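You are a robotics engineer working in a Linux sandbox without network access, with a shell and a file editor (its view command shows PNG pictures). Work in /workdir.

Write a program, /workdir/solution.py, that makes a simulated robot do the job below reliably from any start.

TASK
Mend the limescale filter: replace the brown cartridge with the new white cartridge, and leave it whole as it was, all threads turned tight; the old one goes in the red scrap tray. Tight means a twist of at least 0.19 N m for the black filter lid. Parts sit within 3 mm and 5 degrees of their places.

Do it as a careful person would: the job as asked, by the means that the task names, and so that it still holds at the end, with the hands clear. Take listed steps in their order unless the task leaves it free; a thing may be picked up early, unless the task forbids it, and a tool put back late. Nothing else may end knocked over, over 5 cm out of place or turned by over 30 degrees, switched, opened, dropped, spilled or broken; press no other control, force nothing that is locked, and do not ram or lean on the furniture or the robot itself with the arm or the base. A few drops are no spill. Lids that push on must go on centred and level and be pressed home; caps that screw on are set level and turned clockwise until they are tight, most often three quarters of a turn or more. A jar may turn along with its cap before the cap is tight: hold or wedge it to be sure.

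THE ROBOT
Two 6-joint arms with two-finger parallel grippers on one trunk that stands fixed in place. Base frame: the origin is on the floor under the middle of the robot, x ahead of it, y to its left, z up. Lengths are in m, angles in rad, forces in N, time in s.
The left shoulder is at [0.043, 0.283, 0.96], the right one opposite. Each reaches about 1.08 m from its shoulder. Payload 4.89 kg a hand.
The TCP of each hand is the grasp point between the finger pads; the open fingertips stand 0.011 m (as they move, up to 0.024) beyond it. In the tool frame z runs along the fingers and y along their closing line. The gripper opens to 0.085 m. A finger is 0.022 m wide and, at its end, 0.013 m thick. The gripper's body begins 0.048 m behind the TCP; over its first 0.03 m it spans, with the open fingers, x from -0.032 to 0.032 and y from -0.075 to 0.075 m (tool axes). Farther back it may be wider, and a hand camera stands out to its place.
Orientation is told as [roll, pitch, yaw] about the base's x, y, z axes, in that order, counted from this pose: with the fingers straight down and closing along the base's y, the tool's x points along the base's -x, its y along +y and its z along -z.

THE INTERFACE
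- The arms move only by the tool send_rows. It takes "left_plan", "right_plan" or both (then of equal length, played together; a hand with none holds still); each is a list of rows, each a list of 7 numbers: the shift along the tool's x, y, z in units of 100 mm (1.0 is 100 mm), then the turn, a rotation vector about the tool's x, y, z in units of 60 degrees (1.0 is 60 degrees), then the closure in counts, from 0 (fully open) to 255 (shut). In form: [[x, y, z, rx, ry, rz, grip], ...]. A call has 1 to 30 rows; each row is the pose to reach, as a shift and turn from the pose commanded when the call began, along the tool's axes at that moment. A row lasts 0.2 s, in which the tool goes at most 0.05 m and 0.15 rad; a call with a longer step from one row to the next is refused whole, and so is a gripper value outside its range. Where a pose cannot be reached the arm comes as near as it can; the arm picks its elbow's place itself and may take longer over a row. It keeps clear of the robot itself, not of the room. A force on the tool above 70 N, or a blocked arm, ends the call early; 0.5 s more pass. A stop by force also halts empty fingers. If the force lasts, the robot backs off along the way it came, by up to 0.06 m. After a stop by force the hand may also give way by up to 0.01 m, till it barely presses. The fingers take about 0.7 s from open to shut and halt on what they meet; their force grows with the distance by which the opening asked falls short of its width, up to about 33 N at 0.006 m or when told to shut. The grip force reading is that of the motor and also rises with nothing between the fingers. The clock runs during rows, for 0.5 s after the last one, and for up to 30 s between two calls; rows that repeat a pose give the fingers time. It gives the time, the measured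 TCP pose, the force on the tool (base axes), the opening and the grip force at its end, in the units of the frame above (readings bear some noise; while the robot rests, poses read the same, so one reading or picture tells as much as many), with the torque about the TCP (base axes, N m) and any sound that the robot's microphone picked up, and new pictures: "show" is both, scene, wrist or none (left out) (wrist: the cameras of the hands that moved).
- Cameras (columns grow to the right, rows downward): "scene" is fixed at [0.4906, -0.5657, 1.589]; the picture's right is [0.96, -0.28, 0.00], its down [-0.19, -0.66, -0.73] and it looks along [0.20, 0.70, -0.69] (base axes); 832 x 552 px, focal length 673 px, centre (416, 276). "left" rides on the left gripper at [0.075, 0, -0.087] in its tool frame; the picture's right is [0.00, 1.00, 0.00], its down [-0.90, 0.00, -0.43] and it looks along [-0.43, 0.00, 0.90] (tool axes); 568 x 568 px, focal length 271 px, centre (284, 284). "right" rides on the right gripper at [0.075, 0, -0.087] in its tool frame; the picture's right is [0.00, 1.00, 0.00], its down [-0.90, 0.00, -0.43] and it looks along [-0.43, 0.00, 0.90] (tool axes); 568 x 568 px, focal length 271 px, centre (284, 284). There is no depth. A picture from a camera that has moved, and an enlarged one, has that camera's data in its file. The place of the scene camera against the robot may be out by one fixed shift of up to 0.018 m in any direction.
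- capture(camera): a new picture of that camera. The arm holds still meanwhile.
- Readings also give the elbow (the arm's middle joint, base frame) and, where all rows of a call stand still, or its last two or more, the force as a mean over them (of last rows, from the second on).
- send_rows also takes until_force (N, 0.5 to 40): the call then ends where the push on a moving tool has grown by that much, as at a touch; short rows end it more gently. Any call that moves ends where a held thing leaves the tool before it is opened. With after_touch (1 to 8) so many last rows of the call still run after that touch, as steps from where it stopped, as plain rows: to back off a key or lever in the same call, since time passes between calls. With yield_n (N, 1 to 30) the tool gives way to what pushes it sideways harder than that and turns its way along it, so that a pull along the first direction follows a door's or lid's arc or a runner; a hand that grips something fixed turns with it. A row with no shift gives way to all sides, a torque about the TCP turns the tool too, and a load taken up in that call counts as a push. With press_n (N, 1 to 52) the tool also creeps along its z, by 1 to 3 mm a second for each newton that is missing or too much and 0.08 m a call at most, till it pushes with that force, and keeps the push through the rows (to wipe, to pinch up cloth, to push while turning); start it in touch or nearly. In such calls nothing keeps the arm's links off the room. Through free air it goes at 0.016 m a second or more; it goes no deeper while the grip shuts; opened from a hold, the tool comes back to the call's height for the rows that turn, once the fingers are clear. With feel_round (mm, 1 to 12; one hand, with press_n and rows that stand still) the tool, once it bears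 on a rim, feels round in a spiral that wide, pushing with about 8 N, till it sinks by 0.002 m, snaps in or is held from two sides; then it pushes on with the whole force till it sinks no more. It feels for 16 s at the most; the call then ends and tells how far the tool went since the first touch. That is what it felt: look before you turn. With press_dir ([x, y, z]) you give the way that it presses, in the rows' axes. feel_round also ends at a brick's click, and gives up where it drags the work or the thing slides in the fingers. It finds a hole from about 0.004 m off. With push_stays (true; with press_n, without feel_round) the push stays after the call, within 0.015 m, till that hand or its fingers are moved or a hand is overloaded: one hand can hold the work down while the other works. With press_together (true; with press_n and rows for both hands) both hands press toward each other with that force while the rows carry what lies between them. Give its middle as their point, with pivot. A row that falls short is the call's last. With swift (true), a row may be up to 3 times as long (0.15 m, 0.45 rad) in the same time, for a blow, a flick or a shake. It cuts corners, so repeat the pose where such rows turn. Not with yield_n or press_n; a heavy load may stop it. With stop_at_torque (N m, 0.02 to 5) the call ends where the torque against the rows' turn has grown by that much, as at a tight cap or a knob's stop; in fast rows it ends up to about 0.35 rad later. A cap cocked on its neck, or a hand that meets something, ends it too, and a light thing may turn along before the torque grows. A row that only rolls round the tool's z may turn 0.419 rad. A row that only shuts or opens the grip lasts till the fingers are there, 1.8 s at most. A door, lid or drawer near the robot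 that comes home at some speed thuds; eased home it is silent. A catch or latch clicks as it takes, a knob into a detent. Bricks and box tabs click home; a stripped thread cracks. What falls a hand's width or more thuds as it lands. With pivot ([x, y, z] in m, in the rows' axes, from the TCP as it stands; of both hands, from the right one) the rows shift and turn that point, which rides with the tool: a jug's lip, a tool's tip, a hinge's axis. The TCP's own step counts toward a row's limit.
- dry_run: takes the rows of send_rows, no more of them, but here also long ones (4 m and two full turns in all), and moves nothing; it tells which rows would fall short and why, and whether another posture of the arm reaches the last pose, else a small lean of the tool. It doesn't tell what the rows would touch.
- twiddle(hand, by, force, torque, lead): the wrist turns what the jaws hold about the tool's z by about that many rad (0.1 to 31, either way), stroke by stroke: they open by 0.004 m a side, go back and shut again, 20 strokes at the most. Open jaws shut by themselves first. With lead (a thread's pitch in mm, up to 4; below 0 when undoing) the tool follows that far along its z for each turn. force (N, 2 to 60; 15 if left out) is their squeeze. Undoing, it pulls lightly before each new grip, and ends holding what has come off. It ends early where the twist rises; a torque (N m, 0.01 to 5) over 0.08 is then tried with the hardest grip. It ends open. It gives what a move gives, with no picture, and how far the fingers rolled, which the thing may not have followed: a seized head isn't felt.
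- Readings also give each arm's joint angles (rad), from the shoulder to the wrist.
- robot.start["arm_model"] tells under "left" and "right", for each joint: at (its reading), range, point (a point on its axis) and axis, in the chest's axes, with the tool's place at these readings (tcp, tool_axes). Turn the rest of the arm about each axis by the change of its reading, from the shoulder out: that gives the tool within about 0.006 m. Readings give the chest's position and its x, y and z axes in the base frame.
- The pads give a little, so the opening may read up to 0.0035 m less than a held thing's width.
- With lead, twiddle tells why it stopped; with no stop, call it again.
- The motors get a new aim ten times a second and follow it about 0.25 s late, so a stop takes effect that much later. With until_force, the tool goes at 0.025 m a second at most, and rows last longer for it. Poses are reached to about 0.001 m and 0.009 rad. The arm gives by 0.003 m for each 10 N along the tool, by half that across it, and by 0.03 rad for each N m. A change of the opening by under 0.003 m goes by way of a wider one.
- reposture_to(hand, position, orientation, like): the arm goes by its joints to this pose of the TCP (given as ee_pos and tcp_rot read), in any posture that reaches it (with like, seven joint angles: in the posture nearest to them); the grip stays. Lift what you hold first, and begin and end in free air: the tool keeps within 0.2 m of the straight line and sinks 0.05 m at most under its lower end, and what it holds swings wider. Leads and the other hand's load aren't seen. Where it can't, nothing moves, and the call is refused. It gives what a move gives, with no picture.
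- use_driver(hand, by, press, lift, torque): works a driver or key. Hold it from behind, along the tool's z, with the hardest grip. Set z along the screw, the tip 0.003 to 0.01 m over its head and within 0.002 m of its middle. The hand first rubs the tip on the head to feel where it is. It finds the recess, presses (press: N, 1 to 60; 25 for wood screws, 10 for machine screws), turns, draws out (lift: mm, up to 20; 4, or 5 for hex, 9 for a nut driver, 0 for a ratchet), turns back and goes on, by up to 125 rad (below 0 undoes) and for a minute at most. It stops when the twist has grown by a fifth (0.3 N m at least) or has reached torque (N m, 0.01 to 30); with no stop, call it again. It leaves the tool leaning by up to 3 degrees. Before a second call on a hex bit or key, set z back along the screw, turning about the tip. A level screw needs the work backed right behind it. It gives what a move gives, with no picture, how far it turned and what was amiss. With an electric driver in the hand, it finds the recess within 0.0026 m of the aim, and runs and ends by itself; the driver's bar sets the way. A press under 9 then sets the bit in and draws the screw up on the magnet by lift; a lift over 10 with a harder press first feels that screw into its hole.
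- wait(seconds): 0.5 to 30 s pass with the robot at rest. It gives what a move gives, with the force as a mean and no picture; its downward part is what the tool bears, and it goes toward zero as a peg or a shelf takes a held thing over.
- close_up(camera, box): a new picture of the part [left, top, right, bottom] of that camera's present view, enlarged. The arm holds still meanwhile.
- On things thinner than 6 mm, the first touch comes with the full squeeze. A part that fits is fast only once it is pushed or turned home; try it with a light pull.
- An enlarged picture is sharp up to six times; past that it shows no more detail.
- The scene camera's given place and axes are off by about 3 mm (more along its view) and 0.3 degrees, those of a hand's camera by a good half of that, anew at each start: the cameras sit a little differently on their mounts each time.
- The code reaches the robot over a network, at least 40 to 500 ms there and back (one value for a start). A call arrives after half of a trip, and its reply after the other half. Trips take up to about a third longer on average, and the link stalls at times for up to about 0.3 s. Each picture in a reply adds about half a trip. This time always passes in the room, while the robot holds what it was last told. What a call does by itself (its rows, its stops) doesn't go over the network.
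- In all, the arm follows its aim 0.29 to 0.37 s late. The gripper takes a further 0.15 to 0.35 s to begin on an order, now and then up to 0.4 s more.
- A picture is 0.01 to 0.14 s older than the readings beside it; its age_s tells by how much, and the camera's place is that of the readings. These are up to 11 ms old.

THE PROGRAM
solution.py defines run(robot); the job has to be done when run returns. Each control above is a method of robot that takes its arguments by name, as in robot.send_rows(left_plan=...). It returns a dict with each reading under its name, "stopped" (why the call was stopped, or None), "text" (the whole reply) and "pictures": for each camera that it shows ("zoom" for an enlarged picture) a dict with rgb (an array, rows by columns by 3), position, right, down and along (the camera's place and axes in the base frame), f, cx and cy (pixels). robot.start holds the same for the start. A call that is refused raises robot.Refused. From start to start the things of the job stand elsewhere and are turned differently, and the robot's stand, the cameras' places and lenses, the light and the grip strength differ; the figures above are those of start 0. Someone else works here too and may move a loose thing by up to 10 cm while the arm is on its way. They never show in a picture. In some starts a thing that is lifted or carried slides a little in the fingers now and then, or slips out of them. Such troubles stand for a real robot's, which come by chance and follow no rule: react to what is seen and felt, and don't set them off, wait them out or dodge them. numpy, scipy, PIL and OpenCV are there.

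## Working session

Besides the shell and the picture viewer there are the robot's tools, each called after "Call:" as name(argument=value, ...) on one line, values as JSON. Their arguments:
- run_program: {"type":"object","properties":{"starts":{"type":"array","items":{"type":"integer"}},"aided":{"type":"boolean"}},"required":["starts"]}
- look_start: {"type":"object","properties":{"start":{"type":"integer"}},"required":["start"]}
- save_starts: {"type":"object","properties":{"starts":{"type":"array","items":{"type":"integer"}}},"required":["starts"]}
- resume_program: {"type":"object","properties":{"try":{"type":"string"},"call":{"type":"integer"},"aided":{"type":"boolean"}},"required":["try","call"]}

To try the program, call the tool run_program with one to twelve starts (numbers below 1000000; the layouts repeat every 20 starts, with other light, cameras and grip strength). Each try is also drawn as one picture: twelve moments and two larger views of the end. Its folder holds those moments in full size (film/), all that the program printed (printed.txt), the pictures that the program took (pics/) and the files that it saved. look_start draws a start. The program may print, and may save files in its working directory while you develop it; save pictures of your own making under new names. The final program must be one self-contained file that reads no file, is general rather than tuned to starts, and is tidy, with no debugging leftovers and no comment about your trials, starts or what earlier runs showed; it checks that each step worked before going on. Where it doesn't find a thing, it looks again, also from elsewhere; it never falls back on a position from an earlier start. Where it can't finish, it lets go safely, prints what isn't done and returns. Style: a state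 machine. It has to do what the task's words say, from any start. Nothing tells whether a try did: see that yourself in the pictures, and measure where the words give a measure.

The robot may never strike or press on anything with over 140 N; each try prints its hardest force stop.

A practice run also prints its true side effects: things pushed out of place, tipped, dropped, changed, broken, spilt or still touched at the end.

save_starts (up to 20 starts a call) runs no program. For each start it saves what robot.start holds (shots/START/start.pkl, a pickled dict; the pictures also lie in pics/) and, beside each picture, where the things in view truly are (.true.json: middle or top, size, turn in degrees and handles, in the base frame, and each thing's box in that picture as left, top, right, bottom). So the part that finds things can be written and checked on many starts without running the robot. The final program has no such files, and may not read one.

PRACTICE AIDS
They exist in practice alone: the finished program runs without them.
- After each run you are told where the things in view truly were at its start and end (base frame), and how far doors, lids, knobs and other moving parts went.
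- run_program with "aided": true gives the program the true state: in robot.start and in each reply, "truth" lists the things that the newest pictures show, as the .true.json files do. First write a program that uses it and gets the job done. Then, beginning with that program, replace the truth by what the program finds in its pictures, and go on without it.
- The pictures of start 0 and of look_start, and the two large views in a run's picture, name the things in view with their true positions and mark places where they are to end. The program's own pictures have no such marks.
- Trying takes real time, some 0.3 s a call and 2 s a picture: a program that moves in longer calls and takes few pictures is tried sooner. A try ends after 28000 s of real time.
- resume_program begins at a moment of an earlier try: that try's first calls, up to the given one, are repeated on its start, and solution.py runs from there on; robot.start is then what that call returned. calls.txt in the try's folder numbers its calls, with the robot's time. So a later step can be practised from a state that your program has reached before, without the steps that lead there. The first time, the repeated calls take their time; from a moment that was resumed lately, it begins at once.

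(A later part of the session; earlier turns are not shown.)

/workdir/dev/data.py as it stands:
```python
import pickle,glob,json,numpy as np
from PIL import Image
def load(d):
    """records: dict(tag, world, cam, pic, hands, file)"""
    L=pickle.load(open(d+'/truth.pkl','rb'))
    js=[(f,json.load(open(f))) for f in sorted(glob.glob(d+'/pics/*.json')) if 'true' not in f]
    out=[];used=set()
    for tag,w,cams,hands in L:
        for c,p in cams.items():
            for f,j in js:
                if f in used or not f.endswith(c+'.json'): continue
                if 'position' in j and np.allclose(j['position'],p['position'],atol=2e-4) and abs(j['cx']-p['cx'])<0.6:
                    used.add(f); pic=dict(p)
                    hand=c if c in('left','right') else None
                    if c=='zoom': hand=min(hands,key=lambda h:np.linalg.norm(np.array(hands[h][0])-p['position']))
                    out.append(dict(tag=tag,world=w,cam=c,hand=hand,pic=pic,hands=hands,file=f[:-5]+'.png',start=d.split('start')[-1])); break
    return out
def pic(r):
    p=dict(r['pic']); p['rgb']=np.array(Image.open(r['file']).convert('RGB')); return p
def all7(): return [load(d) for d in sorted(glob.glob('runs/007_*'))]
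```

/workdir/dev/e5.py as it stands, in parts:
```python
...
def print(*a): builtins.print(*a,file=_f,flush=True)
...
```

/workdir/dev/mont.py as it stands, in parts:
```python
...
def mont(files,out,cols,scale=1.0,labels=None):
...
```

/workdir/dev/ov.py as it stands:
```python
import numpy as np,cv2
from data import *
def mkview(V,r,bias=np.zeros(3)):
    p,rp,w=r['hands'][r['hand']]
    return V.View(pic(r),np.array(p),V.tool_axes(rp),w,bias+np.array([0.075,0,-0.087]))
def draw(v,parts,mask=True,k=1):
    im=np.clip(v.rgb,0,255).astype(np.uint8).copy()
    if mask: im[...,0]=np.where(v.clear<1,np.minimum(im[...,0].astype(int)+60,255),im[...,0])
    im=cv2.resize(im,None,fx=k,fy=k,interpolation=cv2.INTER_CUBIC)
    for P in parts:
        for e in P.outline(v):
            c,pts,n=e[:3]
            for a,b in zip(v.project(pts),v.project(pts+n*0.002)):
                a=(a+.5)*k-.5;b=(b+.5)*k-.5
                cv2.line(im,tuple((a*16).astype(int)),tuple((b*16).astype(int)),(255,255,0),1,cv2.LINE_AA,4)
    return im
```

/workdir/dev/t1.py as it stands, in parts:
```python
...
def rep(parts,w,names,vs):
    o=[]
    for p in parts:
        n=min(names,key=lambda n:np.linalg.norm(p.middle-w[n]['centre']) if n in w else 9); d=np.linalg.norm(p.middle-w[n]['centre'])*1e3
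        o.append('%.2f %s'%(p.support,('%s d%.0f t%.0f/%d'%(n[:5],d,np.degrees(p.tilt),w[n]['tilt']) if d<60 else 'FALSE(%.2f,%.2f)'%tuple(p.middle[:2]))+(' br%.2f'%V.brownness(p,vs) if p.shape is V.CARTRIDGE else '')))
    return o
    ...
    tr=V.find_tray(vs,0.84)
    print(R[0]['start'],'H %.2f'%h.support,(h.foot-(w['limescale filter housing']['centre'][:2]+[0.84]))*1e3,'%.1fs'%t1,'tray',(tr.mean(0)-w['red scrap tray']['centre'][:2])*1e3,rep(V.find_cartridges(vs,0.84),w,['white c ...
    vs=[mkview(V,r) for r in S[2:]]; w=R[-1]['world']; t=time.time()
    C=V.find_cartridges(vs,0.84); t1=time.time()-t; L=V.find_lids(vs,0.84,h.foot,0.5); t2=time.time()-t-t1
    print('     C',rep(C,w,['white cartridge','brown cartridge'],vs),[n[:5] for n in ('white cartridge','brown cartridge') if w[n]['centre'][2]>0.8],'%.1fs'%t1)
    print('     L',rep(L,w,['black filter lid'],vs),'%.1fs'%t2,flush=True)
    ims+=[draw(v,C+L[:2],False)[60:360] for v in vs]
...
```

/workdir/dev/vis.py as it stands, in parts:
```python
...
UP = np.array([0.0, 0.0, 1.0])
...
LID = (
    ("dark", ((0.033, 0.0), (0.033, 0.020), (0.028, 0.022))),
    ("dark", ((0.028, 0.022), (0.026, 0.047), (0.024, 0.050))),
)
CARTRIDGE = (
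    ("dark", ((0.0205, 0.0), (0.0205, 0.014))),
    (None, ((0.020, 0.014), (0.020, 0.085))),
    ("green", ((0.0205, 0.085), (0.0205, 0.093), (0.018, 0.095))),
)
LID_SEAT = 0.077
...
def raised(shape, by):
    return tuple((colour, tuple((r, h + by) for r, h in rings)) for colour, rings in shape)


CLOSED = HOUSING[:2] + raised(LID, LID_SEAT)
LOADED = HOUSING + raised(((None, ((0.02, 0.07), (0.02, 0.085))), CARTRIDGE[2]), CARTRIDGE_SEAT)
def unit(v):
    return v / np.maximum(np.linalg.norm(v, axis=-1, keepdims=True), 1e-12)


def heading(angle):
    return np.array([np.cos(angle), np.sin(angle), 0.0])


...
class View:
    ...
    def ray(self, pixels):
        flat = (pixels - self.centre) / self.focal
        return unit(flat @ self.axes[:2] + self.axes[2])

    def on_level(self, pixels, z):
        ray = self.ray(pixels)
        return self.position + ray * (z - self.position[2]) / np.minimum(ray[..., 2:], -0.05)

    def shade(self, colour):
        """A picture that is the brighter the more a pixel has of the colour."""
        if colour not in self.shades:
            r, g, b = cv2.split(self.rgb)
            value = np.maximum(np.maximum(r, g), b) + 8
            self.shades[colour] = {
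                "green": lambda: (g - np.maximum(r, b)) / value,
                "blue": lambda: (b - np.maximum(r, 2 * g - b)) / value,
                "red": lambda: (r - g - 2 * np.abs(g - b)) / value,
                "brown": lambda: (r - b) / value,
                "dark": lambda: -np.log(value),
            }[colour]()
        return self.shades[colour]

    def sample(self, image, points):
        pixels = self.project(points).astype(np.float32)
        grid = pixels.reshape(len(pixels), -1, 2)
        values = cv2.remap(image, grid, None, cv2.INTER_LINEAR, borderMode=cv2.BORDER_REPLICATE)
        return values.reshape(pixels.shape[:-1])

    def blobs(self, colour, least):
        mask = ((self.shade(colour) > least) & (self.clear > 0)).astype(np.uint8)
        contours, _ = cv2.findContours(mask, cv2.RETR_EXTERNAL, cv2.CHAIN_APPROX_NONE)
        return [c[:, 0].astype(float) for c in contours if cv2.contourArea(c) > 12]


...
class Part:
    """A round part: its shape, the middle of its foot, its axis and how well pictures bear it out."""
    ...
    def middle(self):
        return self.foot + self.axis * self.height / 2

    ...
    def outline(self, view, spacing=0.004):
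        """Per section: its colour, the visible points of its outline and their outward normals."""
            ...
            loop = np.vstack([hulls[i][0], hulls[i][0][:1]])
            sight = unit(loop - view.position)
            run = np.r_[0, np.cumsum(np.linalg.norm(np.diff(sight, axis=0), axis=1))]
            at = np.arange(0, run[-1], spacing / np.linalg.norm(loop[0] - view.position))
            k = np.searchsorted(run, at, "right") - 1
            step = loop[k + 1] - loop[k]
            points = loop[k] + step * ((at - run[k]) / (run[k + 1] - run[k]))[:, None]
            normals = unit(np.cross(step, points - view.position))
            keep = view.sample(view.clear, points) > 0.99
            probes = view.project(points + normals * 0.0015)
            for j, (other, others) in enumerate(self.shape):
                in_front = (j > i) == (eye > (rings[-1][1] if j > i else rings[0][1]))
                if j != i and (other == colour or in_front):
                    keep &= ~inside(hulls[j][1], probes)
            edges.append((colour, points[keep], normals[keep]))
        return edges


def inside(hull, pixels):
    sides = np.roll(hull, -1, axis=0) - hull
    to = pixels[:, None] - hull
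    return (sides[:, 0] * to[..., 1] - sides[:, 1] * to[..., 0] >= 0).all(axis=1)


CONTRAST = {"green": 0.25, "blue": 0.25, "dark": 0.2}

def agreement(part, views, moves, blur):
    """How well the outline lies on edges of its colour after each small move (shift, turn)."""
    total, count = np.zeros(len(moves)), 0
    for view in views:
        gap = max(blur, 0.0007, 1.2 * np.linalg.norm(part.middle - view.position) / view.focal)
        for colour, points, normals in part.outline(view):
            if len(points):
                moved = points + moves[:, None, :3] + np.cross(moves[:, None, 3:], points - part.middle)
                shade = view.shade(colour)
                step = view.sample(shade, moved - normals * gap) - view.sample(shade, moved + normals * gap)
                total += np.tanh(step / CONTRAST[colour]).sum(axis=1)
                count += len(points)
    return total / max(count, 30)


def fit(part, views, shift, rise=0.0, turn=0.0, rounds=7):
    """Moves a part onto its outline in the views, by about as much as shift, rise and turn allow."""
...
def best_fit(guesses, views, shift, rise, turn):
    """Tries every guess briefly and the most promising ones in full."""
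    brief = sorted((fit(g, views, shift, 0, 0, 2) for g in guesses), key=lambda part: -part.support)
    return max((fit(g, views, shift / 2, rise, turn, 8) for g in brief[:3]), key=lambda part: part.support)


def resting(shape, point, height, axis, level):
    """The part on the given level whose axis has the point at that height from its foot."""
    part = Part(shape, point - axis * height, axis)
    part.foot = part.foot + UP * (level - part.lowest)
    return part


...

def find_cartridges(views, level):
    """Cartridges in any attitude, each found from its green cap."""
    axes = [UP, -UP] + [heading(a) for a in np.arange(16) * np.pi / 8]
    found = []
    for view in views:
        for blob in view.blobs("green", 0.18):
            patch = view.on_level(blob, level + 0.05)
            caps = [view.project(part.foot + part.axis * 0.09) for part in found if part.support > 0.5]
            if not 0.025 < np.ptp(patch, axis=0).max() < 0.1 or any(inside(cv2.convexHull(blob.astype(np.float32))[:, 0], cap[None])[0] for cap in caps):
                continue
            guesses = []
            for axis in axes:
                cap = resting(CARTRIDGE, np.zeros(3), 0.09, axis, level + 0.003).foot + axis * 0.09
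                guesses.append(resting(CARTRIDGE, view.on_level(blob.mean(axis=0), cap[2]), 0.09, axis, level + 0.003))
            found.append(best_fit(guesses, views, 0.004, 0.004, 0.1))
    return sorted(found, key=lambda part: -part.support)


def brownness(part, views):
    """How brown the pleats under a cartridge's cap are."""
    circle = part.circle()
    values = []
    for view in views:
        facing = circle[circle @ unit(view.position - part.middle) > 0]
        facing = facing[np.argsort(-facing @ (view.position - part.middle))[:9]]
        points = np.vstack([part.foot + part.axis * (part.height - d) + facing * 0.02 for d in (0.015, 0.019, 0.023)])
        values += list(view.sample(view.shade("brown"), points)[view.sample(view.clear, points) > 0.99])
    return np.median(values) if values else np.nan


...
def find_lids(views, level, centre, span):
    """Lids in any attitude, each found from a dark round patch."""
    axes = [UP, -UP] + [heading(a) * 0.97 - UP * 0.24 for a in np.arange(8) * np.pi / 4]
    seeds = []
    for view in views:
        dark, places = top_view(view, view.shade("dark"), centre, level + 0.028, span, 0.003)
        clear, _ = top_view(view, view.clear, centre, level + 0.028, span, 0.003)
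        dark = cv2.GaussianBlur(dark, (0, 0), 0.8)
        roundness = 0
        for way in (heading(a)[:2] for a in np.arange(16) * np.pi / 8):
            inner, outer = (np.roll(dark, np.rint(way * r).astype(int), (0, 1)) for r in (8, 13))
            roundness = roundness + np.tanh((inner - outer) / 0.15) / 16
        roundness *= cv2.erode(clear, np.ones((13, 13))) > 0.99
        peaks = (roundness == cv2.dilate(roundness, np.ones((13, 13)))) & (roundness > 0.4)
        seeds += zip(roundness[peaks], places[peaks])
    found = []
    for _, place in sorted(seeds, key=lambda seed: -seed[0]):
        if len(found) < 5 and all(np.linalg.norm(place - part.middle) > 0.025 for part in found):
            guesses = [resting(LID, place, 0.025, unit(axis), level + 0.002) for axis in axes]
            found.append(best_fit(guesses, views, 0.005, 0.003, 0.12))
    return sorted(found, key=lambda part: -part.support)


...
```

View /workdir/view/a.png

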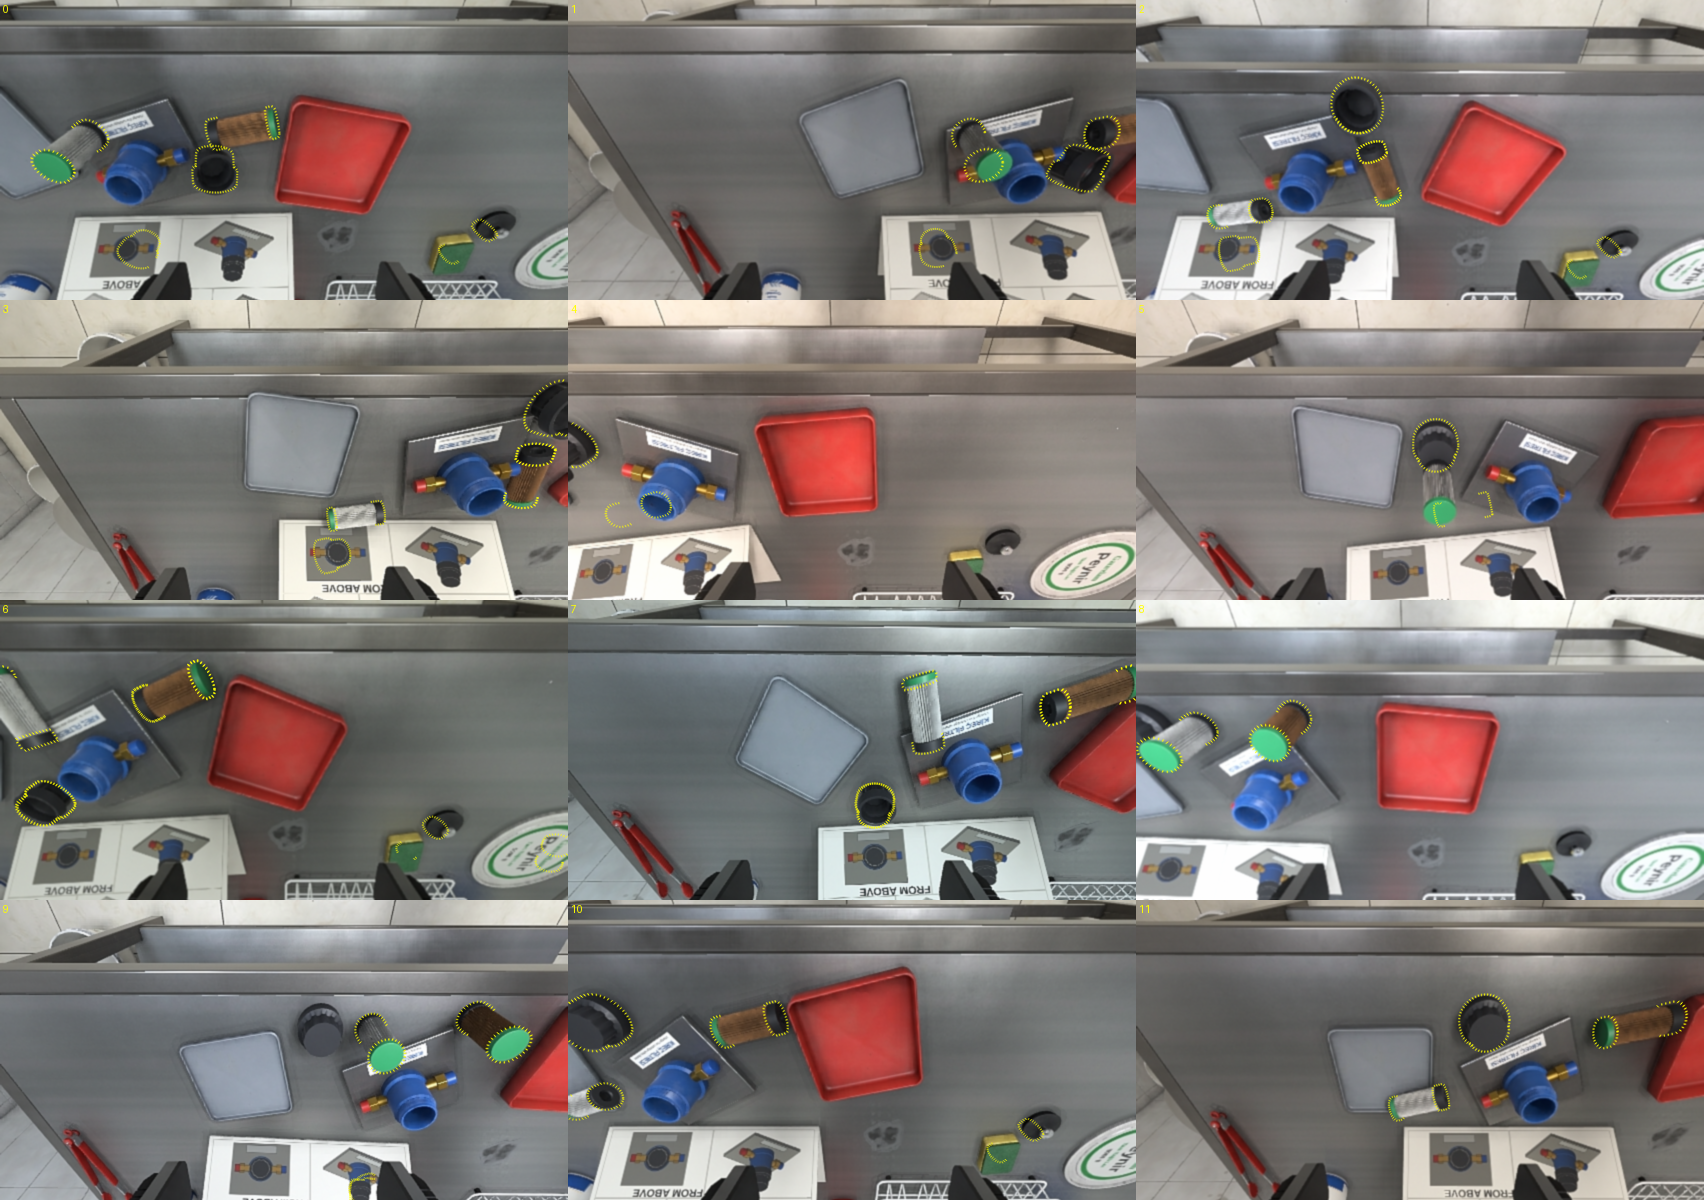

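```bash
cd /workdir; python3 - <<'E'
s=open('dev/vis.py').read()
a=s.index("def find_cartridges"); b=s.index("def brownness")
s=s[:a]+'''def find_cartridges(views, level):
    """Cartridges in any attitude, each found from its green cap."""
    axes = [UP, -UP] + [heading(a) for a in np.arange(16) * np.pi / 8]
    found = []
    for view in views:
        for blob in view.blobs("green", 0.18):
            rays = view.ray(blob)
            sight = unit(rays.mean(axis=0))
            cap = view.position + sight * 0.041 / np.sqrt(2 - 2 * (rays @ rays.T).min())
            known = any(np.linalg.norm(np.cross(part.foot + part.axis * 0.09 - cap, sight)) < 0.015 for part in found)
            if known or not level - 0.1 < cap[2] < level + 0.2:
                continue
            guesses = [Part(CARTRIDGE, cap - UP * 0.09, UP)]
            for axis in axes:
                z = resting(CARTRIDGE, cap, 0.09, axis, level + 0.003).foot[2] + axis[2] * 0.09
                guesses.append(Part(CARTRIDGE, view.on_level(blob.mean(axis=0), z) - axis * 0.09, axis))
            part = best_fit(guesses, views, 0.004, 0.004, 0.1)
            beyond = np.linalg.norm(np.cross(rays, part.foot + part.axis * 0.09 - view.position), axis=1) > 0.027
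            if part.support > 0.4 and beyond.mean() < 0.1:
                found.append(part)
    return sorted(found, key=lambda part: -part.support)


'''+s[b:]
open('dev/vis.py','w').write(s)
E
cat > dev/t2.py <<'E'
import sys,time; sys.path.insert(0,'dev')
from ov import *; import vis as V; from mont import mont
np.set_printoptions(precision=1,suppress=True,linewidth=200)
A=all7(); ims=[]
def rep(parts,w,names,vs):
    o=[]
    for p in parts:
        n=min(names,key=lambda n:np.linalg.norm(p.middle-w[n]['centre']) if n in w else 9); d=(p.middle-w[n]['centre'])*1e3
        o.append('%.2f %s'%(p.support,('%s d%s t%.0f/%d'%(n[:5],d,np.degrees(p.tilt),w[n]['tilt']) if np.linalg.norm(d)<60 else 'FALSE(%.2f,%.2f)'%tuple(p.middle[:2]))+(' br%.2f'%V.brownness(p,vs) if p.shape is V.CARTRIDGE else '')))
    return o
for R in A:
    for r in R:
        if not r['tag'].endswith('zoom'): continue
        v=mkview(V,r); w=r['world']
        if 'lid' in r['tag'] and 'L' in sys.argv[1]:
            L=V.find_lids([v],0.84,np.array(w['black filter lid']['centre']),0.1); print(r['start'],'L',rep(L,w,['black filter lid'],[v]),flush=True); ims.append(draw(v,L[:1],False))
        if 'cartridge' in r['tag'] and 'C' in sys.argv[1]:
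            L=V.find_cartridges([v],0.84); print(r['start'],'C',rep(L,w,['white cartridge','brown cartridge'],[v]),flush=True)
if ims: mont(ims,'view/a.png',6,0.5)
E
python3 dev/t2.py L; python3 dev/t2.py C
```

```text
20 L ['0.59 black d[  2.7  -1.7 -10. ] t10/158', '0.34 black d[-42.2 -10.7  -1.6] t100/158']
20 L ['0.84 black d[-10.1  -2.5  -8.9] t6/158', '0.48 FALSE(0.79,0.04)', '0.41 black d[-28.7 -21.4  -1.5] t102/158', '0.28 black d[14.4 33.7  0.6] t103/158']
21 L ['0.64 black d[2.3 1.  3.2] t6/180', '0.43 FALSE(0.78,0.15)', '0.35 black d[38.2 -6.   5.3] t100/180', '0.30 black d[-11.   44.   10.2] t103/180']
21 L ['0.86 black d[ 4.3  1.4 -1. ] t173/180', '0.46 black d[51.7 14.4  7. ] t107/180', '0.44 FALSE(0.60,0.14)']
22 L ['0.77 black d[3.  0.1 1.1] t1/0', '0.64 FALSE(0.81,-0.25)', '0.36 black d[46.8  3.9  1.5] t173/0', '0.22 black d[-47.7  -2.2   3.5] t0/0']
22 L ['0.66 black d[-0.5 -1.7  2.1] t2/0', '0.32 black d[-50.1  27.3   2.2] t1/0', '0.20 black d[22.6 31.   6.3] t104/0', '0.18 black d[-28.7  -2.6   6.6] t93/0']
23 L ['0.81 black d[-1.5 -2.1 -0.2] t178/180']
23 L ['0.88 black d[-0.3  3.4  0.5] t174/180', '0.27 FALSE(0.89,-0.26)', '0.27 black d[39.7 -4.7  7.4] t99/180']
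28 L ['0.73 black d[-1.8  0.2  0.3] t1/0', '0.33 black d[ 7.8 53.2  6.1] t101/0', '0.30 FALSE(0.81,-0.21)', '0.24 black d[  9.  -25.3   3.2] t3/0', '0.15 black d[-43.9 -12.    2.6] t177/0']
28 L ['0.96 black d[0.5 2.  1.8] t1/0', '0.63 FALSE(0.77,-0.26)', '0.27 black d[-34.6   9.9   7.6] t109/0', '0.26 black d[32.1 38.7  7.6] t101/0']
33 L ['0.83 black d[-0.6  0.7  0.9] t1/0', '0.23 black d[-0.9 30.3  8.9] t102/0', '0.22 black d[-39.  -12.7   2.9] t3/0']
33 L ['0.93 black d[1.1 0.2 3.1] t2/0', '0.59 FALSE(0.76,-0.23)', '0.28 black d[-43.3  16.3   3.5] t95/0', '0.24 black d[51.6 -2.7  7. ] t91/0']
34 L ['0.90 black d[-1.   0.7  3.1] t179/180', '0.26 FALSE(0.78,-0.15)']
34 L ['0.91 black d[-0.6  0.4  0.3] t178/180']
35 L ['0.89 black d[-0.7  0.1  2.3] t178/180']
35 L ['0.82 black d[3.2 2.  3.7] t176/180', '0.49 black d[  1.2 -27.9   2.8] t91/180']
36 L ['0.88 black d[0.9 0.5 0.9] t104/101', '0.43 black d[-29.8   1.4   1.3] t97/101', '0.35 black d[20.9 -1.6 -0.8] t104/101']
36 L ['0.88 black d[ 0.7 -0.1  0.3] t103/101', '0.47 FALSE(0.59,0.33)', '0.33 FALSE(0.69,0.30)', '0.31 FALSE(0.65,0.29)']
37 L ['0.62 black d[-0.   0.6  2.4] t1/0', '0.32 black d[-30.4 -27.1   9.4] t87/0', '0.16 black d[-23.8  20.8   7.9] t101/0']
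37 L ['0.93 black d[1.2 0.1 2.5] t1/0', '0.57 FALSE(0.55,0.18)']
38 L ['0.98 black d[-0.7  2.3 -0.6] t179/180', '0.38 FALSE(0.92,0.36)', '0.25 black d[ 5.5 28.1  2.8] t94/180']
38 L ['0.71 black d[-0.5 -4.2 -2.9] t5/180']
20 C []
20 C []
20 C ['0.83 white d[-1.4  0.2  1.1] t1/0 br0.08']
20 C ['0.77 white d[ 1.2 -0.4 -0.5] t1/0 br0.06']
21 C ['0.74 brown d[-0.1  0.6 -0.7] t89/90 br0.45']
21 C ['0.76 brown d[ 3.4 -0.2 -1.3] t91/90 br0.44']
22 C ['0.75 white d[ 2.3  0.1 -1.3] t2/2 br0.08']
22 C ['0.66 white d[-2.  -2.4 -2.2] t2/2 br0.09']
23 C ['0.74 brown d[-1.2 -1.2 -2.8] t93/90 br0.46']
23 C ['0.85 brown d[-0.6  2.2 -0.7] t89/90 br0.50']
23 C []
23 C ['0.73 white d[-1.2  0.9 -2.8] t89/102 br-0.06']
28 C ['0.90 brown d[-0.6  0.8  1.6] t0/0 br0.46']
28 C ['0.88 brown d[ 0.3 -1.1  0.1] t0/0 br0.53']
28 C ['0.82 white d[-1.8 -0.4  0.5] t1/0 br-0.01']
28 C ['0.83 white d[0.4 1.2 0.7] t1/0 br-0.01']
33 C ['0.83 brown d[-0.5 -0.9  0.1] t85/90 br0.45']
33 C ['0.86 brown d[ 0.3 -1.6 -0.1] t89/90 br0.44']
33 C ['0.89 white d[ 1.7 -0.6 -3.4] t92/97 br0.06']
33 C ['0.89 white d[ 1.1 -1.7 -1. ] t96/97 br0.06']
34 C ['0.67 FALSE(0.66,0.11) br0.08']
34 C ['0.85 brown d[-1.4  1.2 -5. ] t87/90 br0.51']
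34 C ['0.79 white d[-1.1  0.4  5.4] t1/0 br0.10']
34 C ['0.89 white d[0.9 0.8 4.2] t1/0 br0.10']
35 C ['0.70 brown d[-0.8  0.4  0.4] t92/90 br0.50']
35 C ['0.85 brown d[-0.6  0.2  0.4] t89/90 br0.49']
36 C ['0.78 brown d[ 0.2 -0.2  2.7] t1/0 br0.49']
36 C ['0.83 brown d[ 0.6 -1.2  3.1] t1/0 br0.65']
37 C ['0.80 white d[-0.3 -0.6 -1.4] t0/0 br0.07']
37 C ['0.77 white d[-0.5  1.7 -2.4] t0/0 br0.10']
38 C ['0.87 brown d[-1.7  1.8  2.3] t0/0 br0.52']
38 C ['0.90 brown d[ 2.6 -0.4  0. ] t0/0 br0.65']
39 C ['0.63 brown d[ 2.   2.7 -3.2] t1/0 br0.52']
39 C ['0.74 brown d[  3.5 -14.3  -6.5] t14/0 br0.55']
39 C ['0.89 white d[ 2.4  0.9 -4.4] t88/90 br0.10']
39 C ['0.83 white d[ 1.2 -2.5 -4. ] t90/90 br0.10']
```

View /workdir/view/a.png

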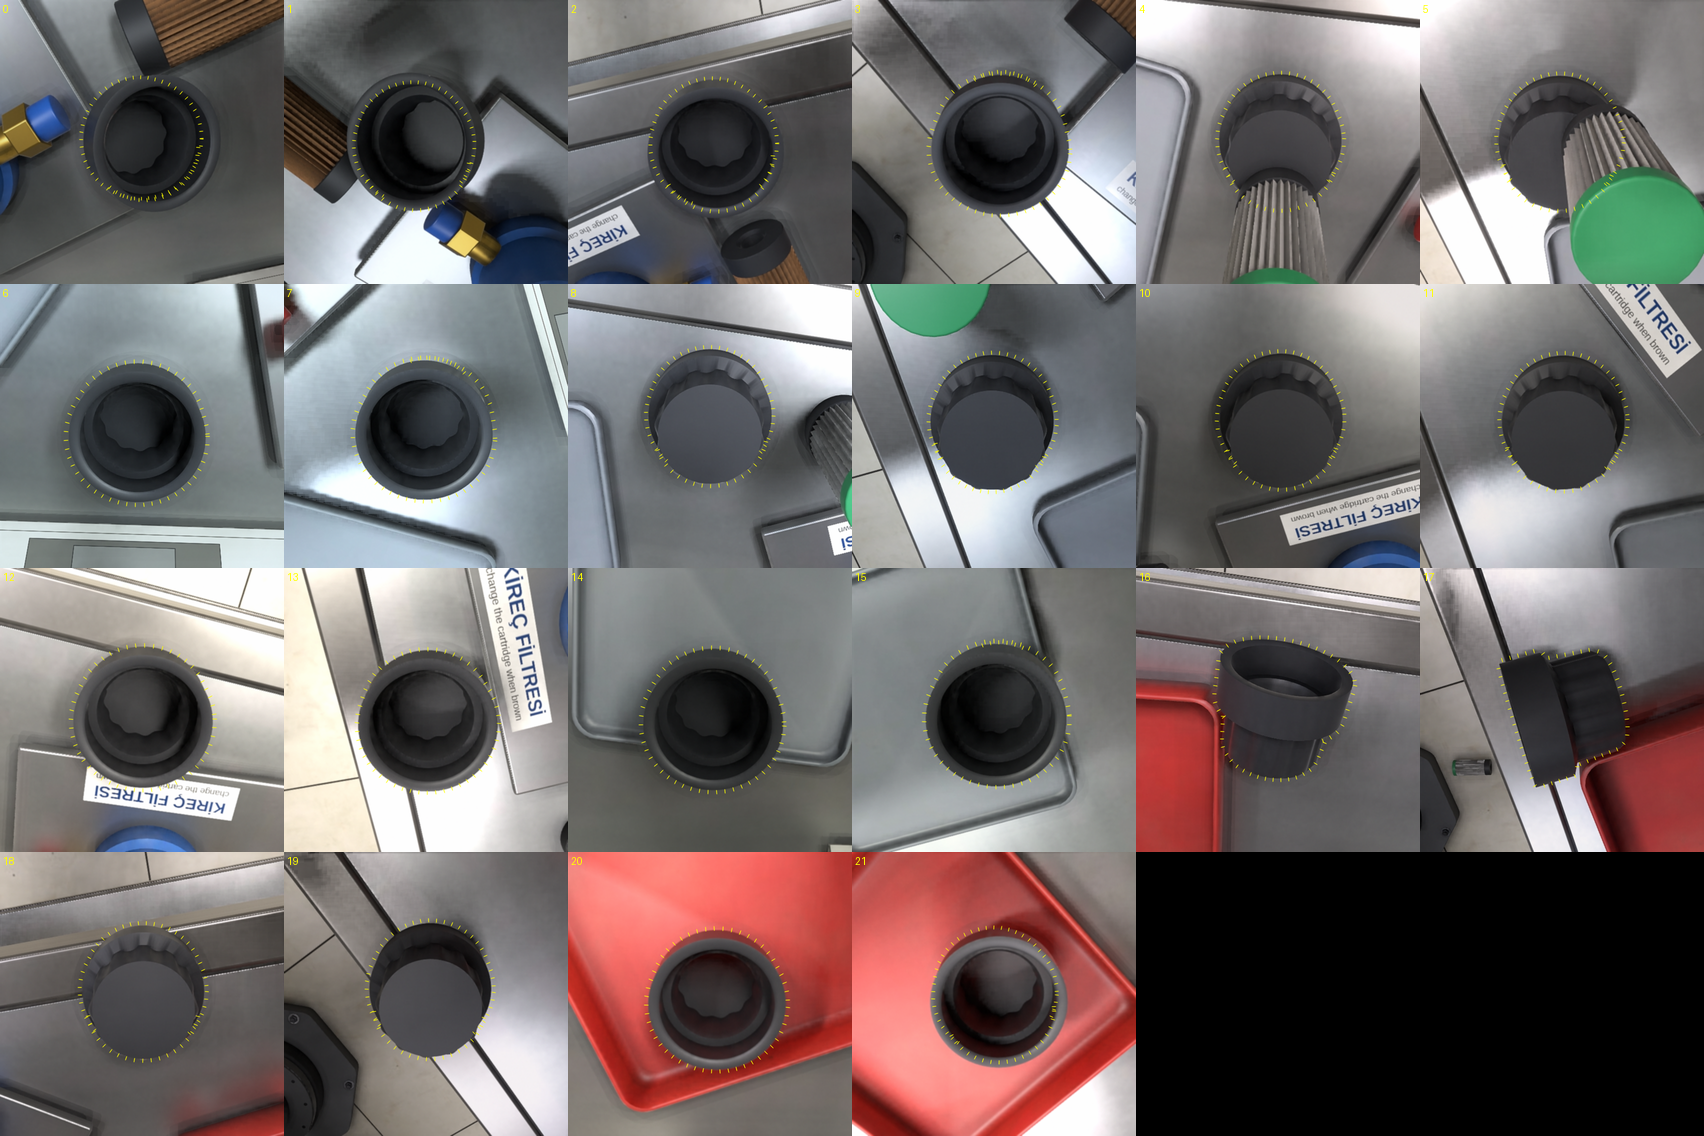

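```bash
cd /workdir; python3 - <<'E'
s=open('dev/vis.py').read()
s=s.replace('''LID = (
    ("dark", ((0.033, 0.0),''','''LID = (
    ("dark", ((0.0275, 0.0),)),
    ("dark", ((0.033, 0.0),''').replace('''(0.026, 0.047), (0.024, 0.050))),
''','''(0.026, 0.047), (0.024, 0.050))),
    ("light", ((0.0235, 0.050),)),
''')
s=s.replace('''                "dark": lambda: -np.log(value),
''','''                "dark": lambda: -np.log(value),
                "light": lambda: np.log(value),
''').replace('"dark": 0.2}','"dark": 0.2, "light": 0.15}')
a=s.index("            for j, (other, others) in enumerate(self.shape):"); b=s.index("            edges.append(")
s=s[:a]+'''            if len(rings) == 1:
                facing = eye < 0 if i == 0 else eye > self.height
                keep &= facing & np.any([inside(pixels, probes) for _, pixels in hulls], axis=0)
            for j, (other, others) in enumerate(self.shape):
                in_front = (j > i) == (eye > (rings[-1][1] if j > i else rings[0][1]))
                if j != i and min(len(rings), len(others)) > 1 and (other == colour or in_front):
                    keep &= ~inside(hulls[j][1], probes)
'''+s[b:]
s=s.replace("raised(LID, LID_SEAT)","raised(LID[1:], LID_SEAT)")
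open('dev/vis.py','w').write(s)
E
python3 dev/t2.py L | cut -c1-110; python3 - <<'E'
import sys; sys.path.insert(0,'/workdir/dev')
from ov import *; import vis as V; from mont import mont
A=all7(); ims=[]
for R in A:
    if R[0]['start'] in('20','23','34'):
        for r in R:
            if 'cartridge zoom' in r['tag']:
                v=mkview(V,r); ims.append(draw(v,V.find_cartridges([v],0.84)))
mont(ims,'view/b.png',6,0.5)
E
```

```text
20 L ['0.65 black d[-1.3  3.1 -1.2] t169/158', '0.27 black d[-38.4  -7.6  -1. ] t106/158']
20 L ['0.57 black d[-6.8  5.3 -3.1] t108/158', '0.50 FALSE(0.80,0.03)', '0.30 black d[-31.9 -23.7  -0. ] t101/
21 L ['0.72 black d[-0.2  2.   0.2] t179/180', '0.31 FALSE(0.78,0.15)', '0.28 black d[-13.1  37.8   7.3] t100/
21 L ['0.92 black d[3.2 0.9 1.3] t176/180', '0.61 FALSE(0.61,0.14)', '0.43 black d[51.4 18.5  6.5] t113/180']
22 L ['0.66 black d[ 1.9 -0.1  2.8] t3/0', '0.61 FALSE(0.82,-0.25)', '0.30 black d[-41.5  -4.6   9. ] t96/0', 
22 L ['0.60 black d[-0.2 -1.5  3. ] t3/0', '0.26 black d[-46.7  26.2   9. ] t106/0', '0.23 black d[-28.5  -7.2
23 L ['0.88 black d[-1.4 -2.2  0.3] t178/180']
23 L ['0.88 black d[-2.2  2.4  0.2] t177/180', '0.36 black d[39.  -1.8  6.4] t101/180', '0.24 FALSE(0.90,-0.28
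28 L ['0.68 black d[-3.3 -0.1  2.9] t2/0', '0.35 FALSE(0.81,-0.20)', '0.26 black d[  4.6 -26.8  10.3] t108/0',
28 L ['0.86 black d[0.9 3.1 4.2] t2/0', '0.75 FALSE(0.77,-0.25)', '0.27 black d[-34.6   9.9   7.6] t109/0', '0
33 L ['0.73 black d[-1.7  0.4  3.3] t2/0', '0.16 black d[-0.2 30.8  7.7] t102/0', '0.10 black d[-41.3 -11.9   
33 L ['0.85 FALSE(0.76,-0.23)', '0.82 black d[1.2 0.6 3.6] t2/0', '0.33 black d[52.3  4.9  8.1] t95/0', '0.19 
34 L ['0.88 black d[-0.5  0.8  3.3] t175/180', '0.38 FALSE(0.79,-0.15)']
34 L ['0.87 black d[-0.4  0.4  2.3] t176/180']
35 L ['0.92 black d[-0.2 -0.1  2.1] t177/180']
35 L ['0.88 black d[-0.   0.4  0.9] t176/180', '0.31 black d[ -0.  -34.2   2.3] t112/180']
36 L ['0.76 black d[0.9 0.4 0.7] t102/101', '0.43 black d[-29.8   1.4   1.3] t97/101', '0.42 black d[44.4  1.3
36 L ['0.61 black d[0.8 0.6 1.4] t102/101', '0.51 FALSE(0.59,0.33)', '0.41 FALSE(0.67,0.30)']
37 L ['0.64 black d[-0.7  1.   4. ] t2/0', '0.22 black d[-33.7 -31.6   6.8] t108/0', '0.16 black d[-37.8  30.9
37 L ['0.82 black d[1.7 0.6 4. ] t2/0', '0.55 FALSE(0.56,0.18)']
38 L ['0.98 black d[-0.5  2.3 -0.6] t178/180', '0.26 black d[-4.9 44.4  1.9] t104/180', '0.17 FALSE(0.92,0.35)
38 L ['0.56 black d[ 2.3 -6.4  0.9] t105/180']
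```

View /workdir/view/b.png

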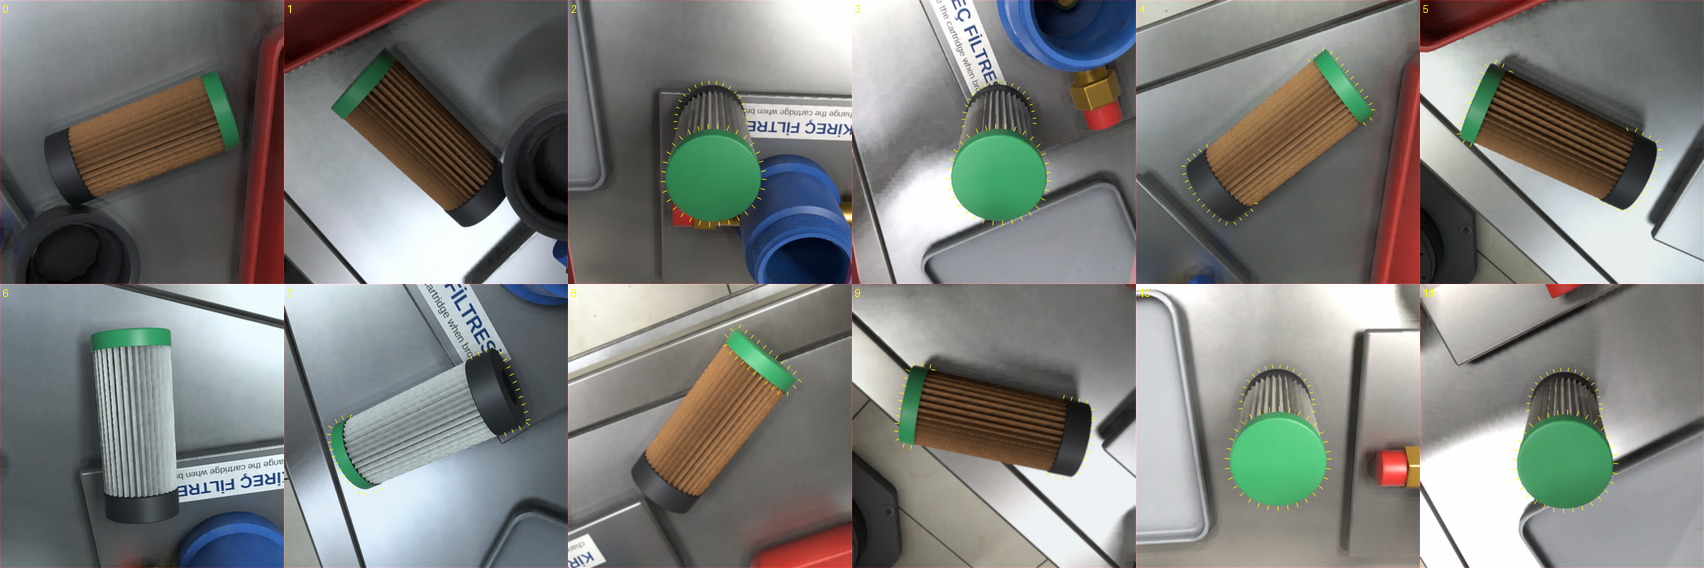

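```bash
cd /workdir; cat > dev/cal6.py <<'E'
import sys,time; sys.path.insert(0,'dev')
from ov import *; import vis as V; from mont import mont
A=all7(); I=[]; J=[]
base=V.LID[1:3]
for R in A:
    for r in R:
        if r['tag'] in('black filter lid zoom','housing closed zoom'):
            w=r['world']['black filter lid']; v=mkview(V,r)
            if w['tilt']<1: I.append((v,V.fit(V.Part(base,np.array(w['centre'])-[0,0,0.025],V.UP),[v],0.002,0.002)))
            if w['tilt']>179: J.append((v,V.fit(V.Part(base,np.array(w['centre'])+[0,0,0.025],-V.UP),[v],0.002,0.002)))
def sc(L,shape,col,i):
    o=[]
    for v,p in L:
        c,pts,n=V.Part(shape,p.foot,p.axis).outline(v)[i]; sh=v.shade(col)
        o.append(np.tanh((v.sample(sh,pts-n*0.0007)-v.sample(sh,pts+n*0.0007))/0.15).mean())
    return np.mean(o).round(2),np.min(o).round(2)
for r in np.arange(0.022,0.0265,0.0005): print('top %.4f'%r,sc(I,base+(('light',((r,0.05),)),),'light',2))
for r in np.arange(0.026,0.031,0.0005): print('mouth %.4f'%r,sc(J,(('dark',((r,0.0),)),)+base,'dark',0))
E
python3 dev/cal6.py
```

```text
top 0.0220 (np.float32(-0.0), np.float32(-0.12))
top 0.0225 (np.float32(-0.01), np.float32(-0.22))
top 0.0230 (np.float32(-0.01), np.float32(-0.2))
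top 0.0235 (np.float32(-0.0), np.float32(-0.1))
top 0.0240 (np.float32(0.14), np.float32(-0.11))
top 0.0245 (np.float32(0.38), np.float32(-0.12))
top 0.0250 (np.float32(0.7), np.float32(0.17))
top 0.0255 (np.float32(0.7), np.float32(0.38))
top 0.0260 (np.float32(0.53), np.float32(-0.05))
mouth 0.0260 (np.float32(0.22), np.float32(0.05))
mouth 0.0265 (np.float32(0.4), np.float32(0.21))
mouth 0.0270 (np.float32(0.55), np.float32(0.43))
mouth 0.0275 (np.float32(0.82), np.float32(0.64))
mouth 0.0280 (np.float32(0.9), np.float32(0.78))
mouth 0.0285 (np.float32(0.74), np.float32(0.5))
mouth 0.0290 (np.float32(0.52), np.float32(0.22))
mouth 0.0295 (np.float32(0.31), np.float32(0.02))
mouth 0.0300 (np.float32(0.15), np.float32(-0.08))
mouth 0.0305 (np.float32(0.08), np.float32(-0.11))
mouth 0.0310 (np.float32(0.06), np.float32(-0.09))
```

```bash
cd /workdir; python3 - <<'E'
s=open('dev/vis.py').read()
s=s.replace('((0.0275, 0.0),)','((0.028, 0.0),)').replace('(0.026, 0.047), (0.024, 0.050))','(0.026, 0.047), (0.025, 0.050))').replace('((0.0235, 0.050),)','((0.025, 0.050),)')
s=s.replace('''    total, count = np.zeros(len(moves)), 0
    for view in views:
''','''    total, count, whole = np.zeros(len(moves)), 0, 1
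    for view in views:
''').replace('''        for colour, points, normals in part.outline(view):
            if len(points):
''','''        edges = part.outline(view)
        whole = max(whole, sum(len(points) for _, points, _ in edges))
        for colour, points, normals in edges:
            clear = view.sample(view.clear, points) > 0.99 if len(points) else []
            if np.any(clear):
                points, normals = points[clear], normals[clear]
''').replace("return total / max(count, 30)","return total / max(count, 0.85 * whole)").replace("            keep = view.sample(view.clear, points) > 0.99\n","            keep = np.ones(len(points), bool)\n")
s=s.replace('''    axes = [UP, -UP] + [heading(a) for a in np.arange(16) * np.pi / 8]
    found = []
    for view in views:
        for blob in view.blobs("green", 0.18):
''','''    found = []
    for view in views:
        for blob in view.blobs("green", 0.18):
''').replace('''            guesses = [Part(CARTRIDGE, cap - UP * 0.09, UP)]
            for axis in axes:
''','''            long_way = np.linalg.eigh(np.cov(view.on_level(blob, level)[:, :2].T))[1][:, 1]
            turns = np.arctan2(long_way[1], long_way[0]) + np.arange(16) * np.pi / 8
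            guesses = [Part(CARTRIDGE, cap - UP * 0.09, UP)]
            for axis in [UP, -UP] + [heading(turn) for turn in turns]:
''')
s=s.replace('''    brief = sorted((fit(g, views, shift, 0, 0, 2) for g in guesses), key=lambda part: -part.support)
    return max((fit(g, views, shift / 2, rise, turn, 8) for g in brief[:3]), key=lambda part: part.support)''','''    brief = sorted((fit(g, views, shift, 0, turn / 2, 3) for g in guesses), key=lambda part: -part.support)
    return max((fit(g, views, shift / 2, rise, turn, 8) for g in brief[:3]), key=lambda part: part.support)''')
s=s.replace("found.append(best_fit(guesses, views, 0.005, 0.003, 0.12))","found.append(best_fit(guesses, views, 0.007, 0.003, 0.15))").replace("part = best_fit(guesses, views, 0.004, 0.004, 0.1)","part = best_fit(guesses, views, 0.005, 0.005, 0.14)")
open('dev/vis.py','w').write(s)
E
python3 dev/t2.py L | cut -c1-90 & python3 dev/t2.py C > /tmp/c.txt; wait; cat /tmp/c.txt; python3 dev/cal2.py | tail -16
```

```text
20 L ['0.71 black d[-0.2 -0.  -3.2] t161/158', '0.36 black d[-18.6  -2.8  -3.5] t95/158']
20 L ['0.61 black d[ 3.9  5.7 -5.3] t168/158', '0.49 black d[-32.8  17.1  -1.7] t112/158',
21 L ['0.69 black d[-0.5  2.3 -0.2] t179/180', '0.29 black d[-13.4  43.2   8.8] t99/180', 
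21 L ['0.88 black d[3.3 0.5 0.4] t178/180', '0.41 FALSE(0.60,0.14)', '0.26 FALSE(0.75,0.16
22 L ['0.77 black d[ 2.7 -0.1  1.5] t0/0', '0.50 FALSE(0.82,-0.25)', '0.47 black d[-39.6  
22 L ['0.69 black d[-1.  -2.7 -0.7] t1/0', '0.33 black d[ 5.1 10.1  2.8] t178/0', '0.22 bl
23 L ['0.87 black d[-1.7 -2.3 -0.4] t179/180']
23 L ['0.87 black d[-1.3  2.4 -0.5] t179/180', '0.35 black d[38.5  1.7  7.8] t101/180', '0
28 L ['0.77 black d[-1.9 -0.1  0.2] t1/0', '0.32 black d[  8.6 -27.    9. ] t109/0', '0.32
28 L ['0.95 black d[0.6 2.1 2.3] t1/0', '0.39 FALSE(0.77,-0.25)', '0.32 black d[31.5 40.3 
33 L ['0.82 black d[-0.3  0.7  0.1] t1/0', '0.30 black d[-15.9  -1.4   6.4] t90/0', '0.23 
33 L ['0.91 black d[ 0.8 -0.6  1. ] t1/0', '0.49 FALSE(0.76,-0.23)', '0.28 black d[41.4 -8
34 L ['0.90 black d[-0.6  0.9  2.4] t177/180', '0.27 FALSE(0.80,-0.15)']
34 L ['0.89 black d[-0.7  0.1  0.9] t176/180']
35 L ['0.93 black d[-0.3 -0.1  1.7] t178/180']
35 L ['0.89 black d[0.1 0.3 0.6] t176/180', '0.31 black d[ -2.5 -30.8   2.1] t107/180']
36 L ['0.73 black d[0.9 0.4 0.4] t101/101', '0.45 black d[-29.5   1.2   0.5] t98/101', '0.
36 L ['0.70 black d[ 0.4 -0.6 -0.7] t102/101', '0.51 FALSE(0.59,0.33)', '0.37 FALSE(0.69,0
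37 L ['0.67 black d[0.5 0.7 1. ] t0/0', '0.42 black d[-30.9  21.7  10.2] t94/0', '0.15 bla
37 L ['0.94 black d[1.3 0.  1.5] t0/0', '0.36 FALSE(0.56,0.18)']
38 L ['0.98 black d[-0.5  2.4 -1.1] t179/180', '0.27 black d[10.6 24.7  4.9] t121/180', '0
38 L ['0.90 black d[ 1.2 -0.3 -1.5] t175/180']
20 C ['0.76 brown d[-1.5 -0.8 -0.2] t89/90 br0.46']
20 C ['0.65 brown d[-1.5 -0.5 -3.8] t93/90 br0.47']
20 C ['0.83 white d[-1.3  0.4  0.8] t1/0 br0.08']
20 C ['0.74 white d[ 1.  -0.3 -0.2] t0/0 br0.06']
21 C ['0.84 brown d[-0.9  1.7  1.4] t89/90 br0.45']
21 C ['0.76 brown d[ 3.3 -0.1 -1.3] t92/90 br0.44']
22 C ['0.74 white d[ 2.2 -0.  -1.1] t2/2 br0.08']
22 C ['0.65 white d[-2.  -2.2 -1.6] t2/2 br0.09']
23 C ['0.74 brown d[-1.1 -1.2 -2.7] t93/90 br0.47']
23 C ['0.85 brown d[-0.7  2.2 -0.9] t89/90 br0.53']
23 C ['0.82 white d[-1.2 -2.9 -0.4] t100/102 br-0.06']
23 C ['0.54 white d[-1.3  1.  -2.8] t92/102 br-0.06']
28 C ['0.90 brown d[-0.5  0.8  1.3] t0/0 br0.46']
28 C ['0.88 brown d[ 0.4 -1.1  0.2] t0/0 br0.53']
28 C ['0.82 white d[-1.6 -0.5  0.1] t1/0 br-0.01']
28 C ['0.84 white d[0.4 1.  0.4] t1/0 br-0.01']
33 C ['0.84 brown d[-0.9 -0.7  1. ] t86/90 br0.45']
33 C ['0.86 brown d[ 0.8 -0.4  2.4] t92/90 br0.45']
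33 C ['0.89 white d[ 1.7 -0.6 -3.4] t92/97 br0.06']
33 C ['0.89 white d[ 1.1 -1.7 -1. ] t96/97 br0.06']
34 C ['0.65 brown d[ 0.   0.2 -5.3] t93/90 br0.49']
34 C ['0.89 brown d[-1.3  1.4 -4.7] t86/90 br0.51']
34 C ['0.79 white d[-1.   0.5  5.2] t1/0 br0.10']
34 C ['0.89 white d[0.9 0.8 4.4] t1/0 br0.10']
35 C ['0.70 brown d[-0.7  0.4  0.1] t93/90 br0.50']
35 C ['0.84 brown d[-0.4  0.3  1. ] t88/90 br0.48']
36 C ['0.76 brown d[2.2 4.2 3.3] t7/0 br0.50']
36 C ['0.83 brown d[ 0.6 -1.1  3.4] t1/0 br0.65']
37 C ['0.80 white d[-0.2 -0.6 -1.8] t0/0 br0.07']
37 C ['0.77 white d[-0.5  1.5 -2.9] t1/0 br0.11']
38 C ['0.87 brown d[-1.6  1.8  2. ] t0/0 br0.52']
38 C ['0.90 brown d[ 2.6 -0.4  0.1] t0/0 br0.65']
39 C ['0.58 brown d[ 1.8  2.4 -4.2] t0/0 br0.52']
39 C ['0.67 brown d[ 0.5 -6.  -5.5] t3/0 br0.53']
39 C ['0.89 white d[ 2.4  0.9 -4.4] t88/90 br0.10']
39 C ['0.83 white d[ 1.3 -2.2 -3.1] t90/90 br0.10']
housing closed           24 mean [-0.1  0.   0.  -0.3 -0.   0.6  8. ] sd [0.3 0.2 0.  0.4 0.2 0.7 0.4] min sup 7.4
housing closed zoom      24 mean [-0.  -0.   0.   0.   0.  -0.1  8. ] sd [0.2 0.1 0.  0.  0.  0.3 0.5] min sup 7.0
housing closed at        12 mean [-0.2 -0.   0.  -0.4 -0.1  0.4  6.8] sd [0.4 0.3 0.  0.4 0.4 0.5 0.5] min sup 6.0
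lid held                 11 mean [ 0.5  0.3 -0.  -0.9  0.4  1.   4.5] sd [1.7 0.7 0.  1.  0.4 1.8 0.6] min sup 3.9
housing old              12 mean [-0.2  0.   0.1 -0.1  0.  -0.6  7.8] sd [0.3 0.3 0.1 0.3 0.3 0.6 0.3] min sup 7.3
housing old zoom         12 mean [-0.3 -0.   0.1 -0.2 -0.  -0.3  8.3] sd [0.3 0.3 0.1 0.3 0.3 0.5 0.2] min sup 8.0
old held                 11 mean [-1.3 -0.1  0.3 -1.1  0.   0.8  4.6] sd [0.6 0.7 0.1 2.9 0.5 2.7 0.6] min sup 3.7
housing empty            11 mean [-0.3  0.1  0.1 -0.2  0.1 -0.   8.2] sd [0.3 0.3 0.1 0.3 0.3 0.9 0.3] min sup 7.7
white                    6 mean [ 0.1  0.1  0.   1.1  0.1 -2.7  6.6] sd [0.3 0.5 0.  0.4 0.5 1.2 0.4] min sup 6.0
white zoom               6 mean [-0.   0.2  0.   0.8  0.1 -2.1  7.1] sd [0.2 0.5 0.  0.5 0.4 0.6 0.4] min sup 6.5
black filter lid         8 mean [ 0.2  0.  -0.   0.4 -0.  -0.6  8.4] sd [0.5 0.2 0.  0.6 0.2 1.8 1. ] min sup 6.9
black filter lid zoom    8 mean [ 0.1  0.2 -0.   0.8  0.1 -1.7  8. ] sd [0.5 0.2 0.  0.5 0.1 0.8 0.8] min sup 6.8
white cartridge          4 mean [-0.2  0.1 -0.   0.5  0.1 -2.1  7.5] sd [0.5 0.3 0.  0.8 0.3 1.7 0.6] min sup 6.5
white cartridge zoom     4 mean [-0.3  0.1 -0.   0.5  0.  -2.1  8.1] sd [0.3 0.1 0.  0.5 0.1 0.8 0.5] min sup 7.5
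brown cartridge          4 mean [-0.2  0.1  0.   0.4  0.1 -2.   7.4] sd [0.3 0.3 0.  1.  0.3 2.7 0.6] min sup 6.7
brown cartridge zoom     4 mean [-0.5  0.1 -0.   0.3  0.1 -1.6  8.2] sd [0.2 0.6 0.  0.4 0.5 0.7 0.5] min sup 7.7
```

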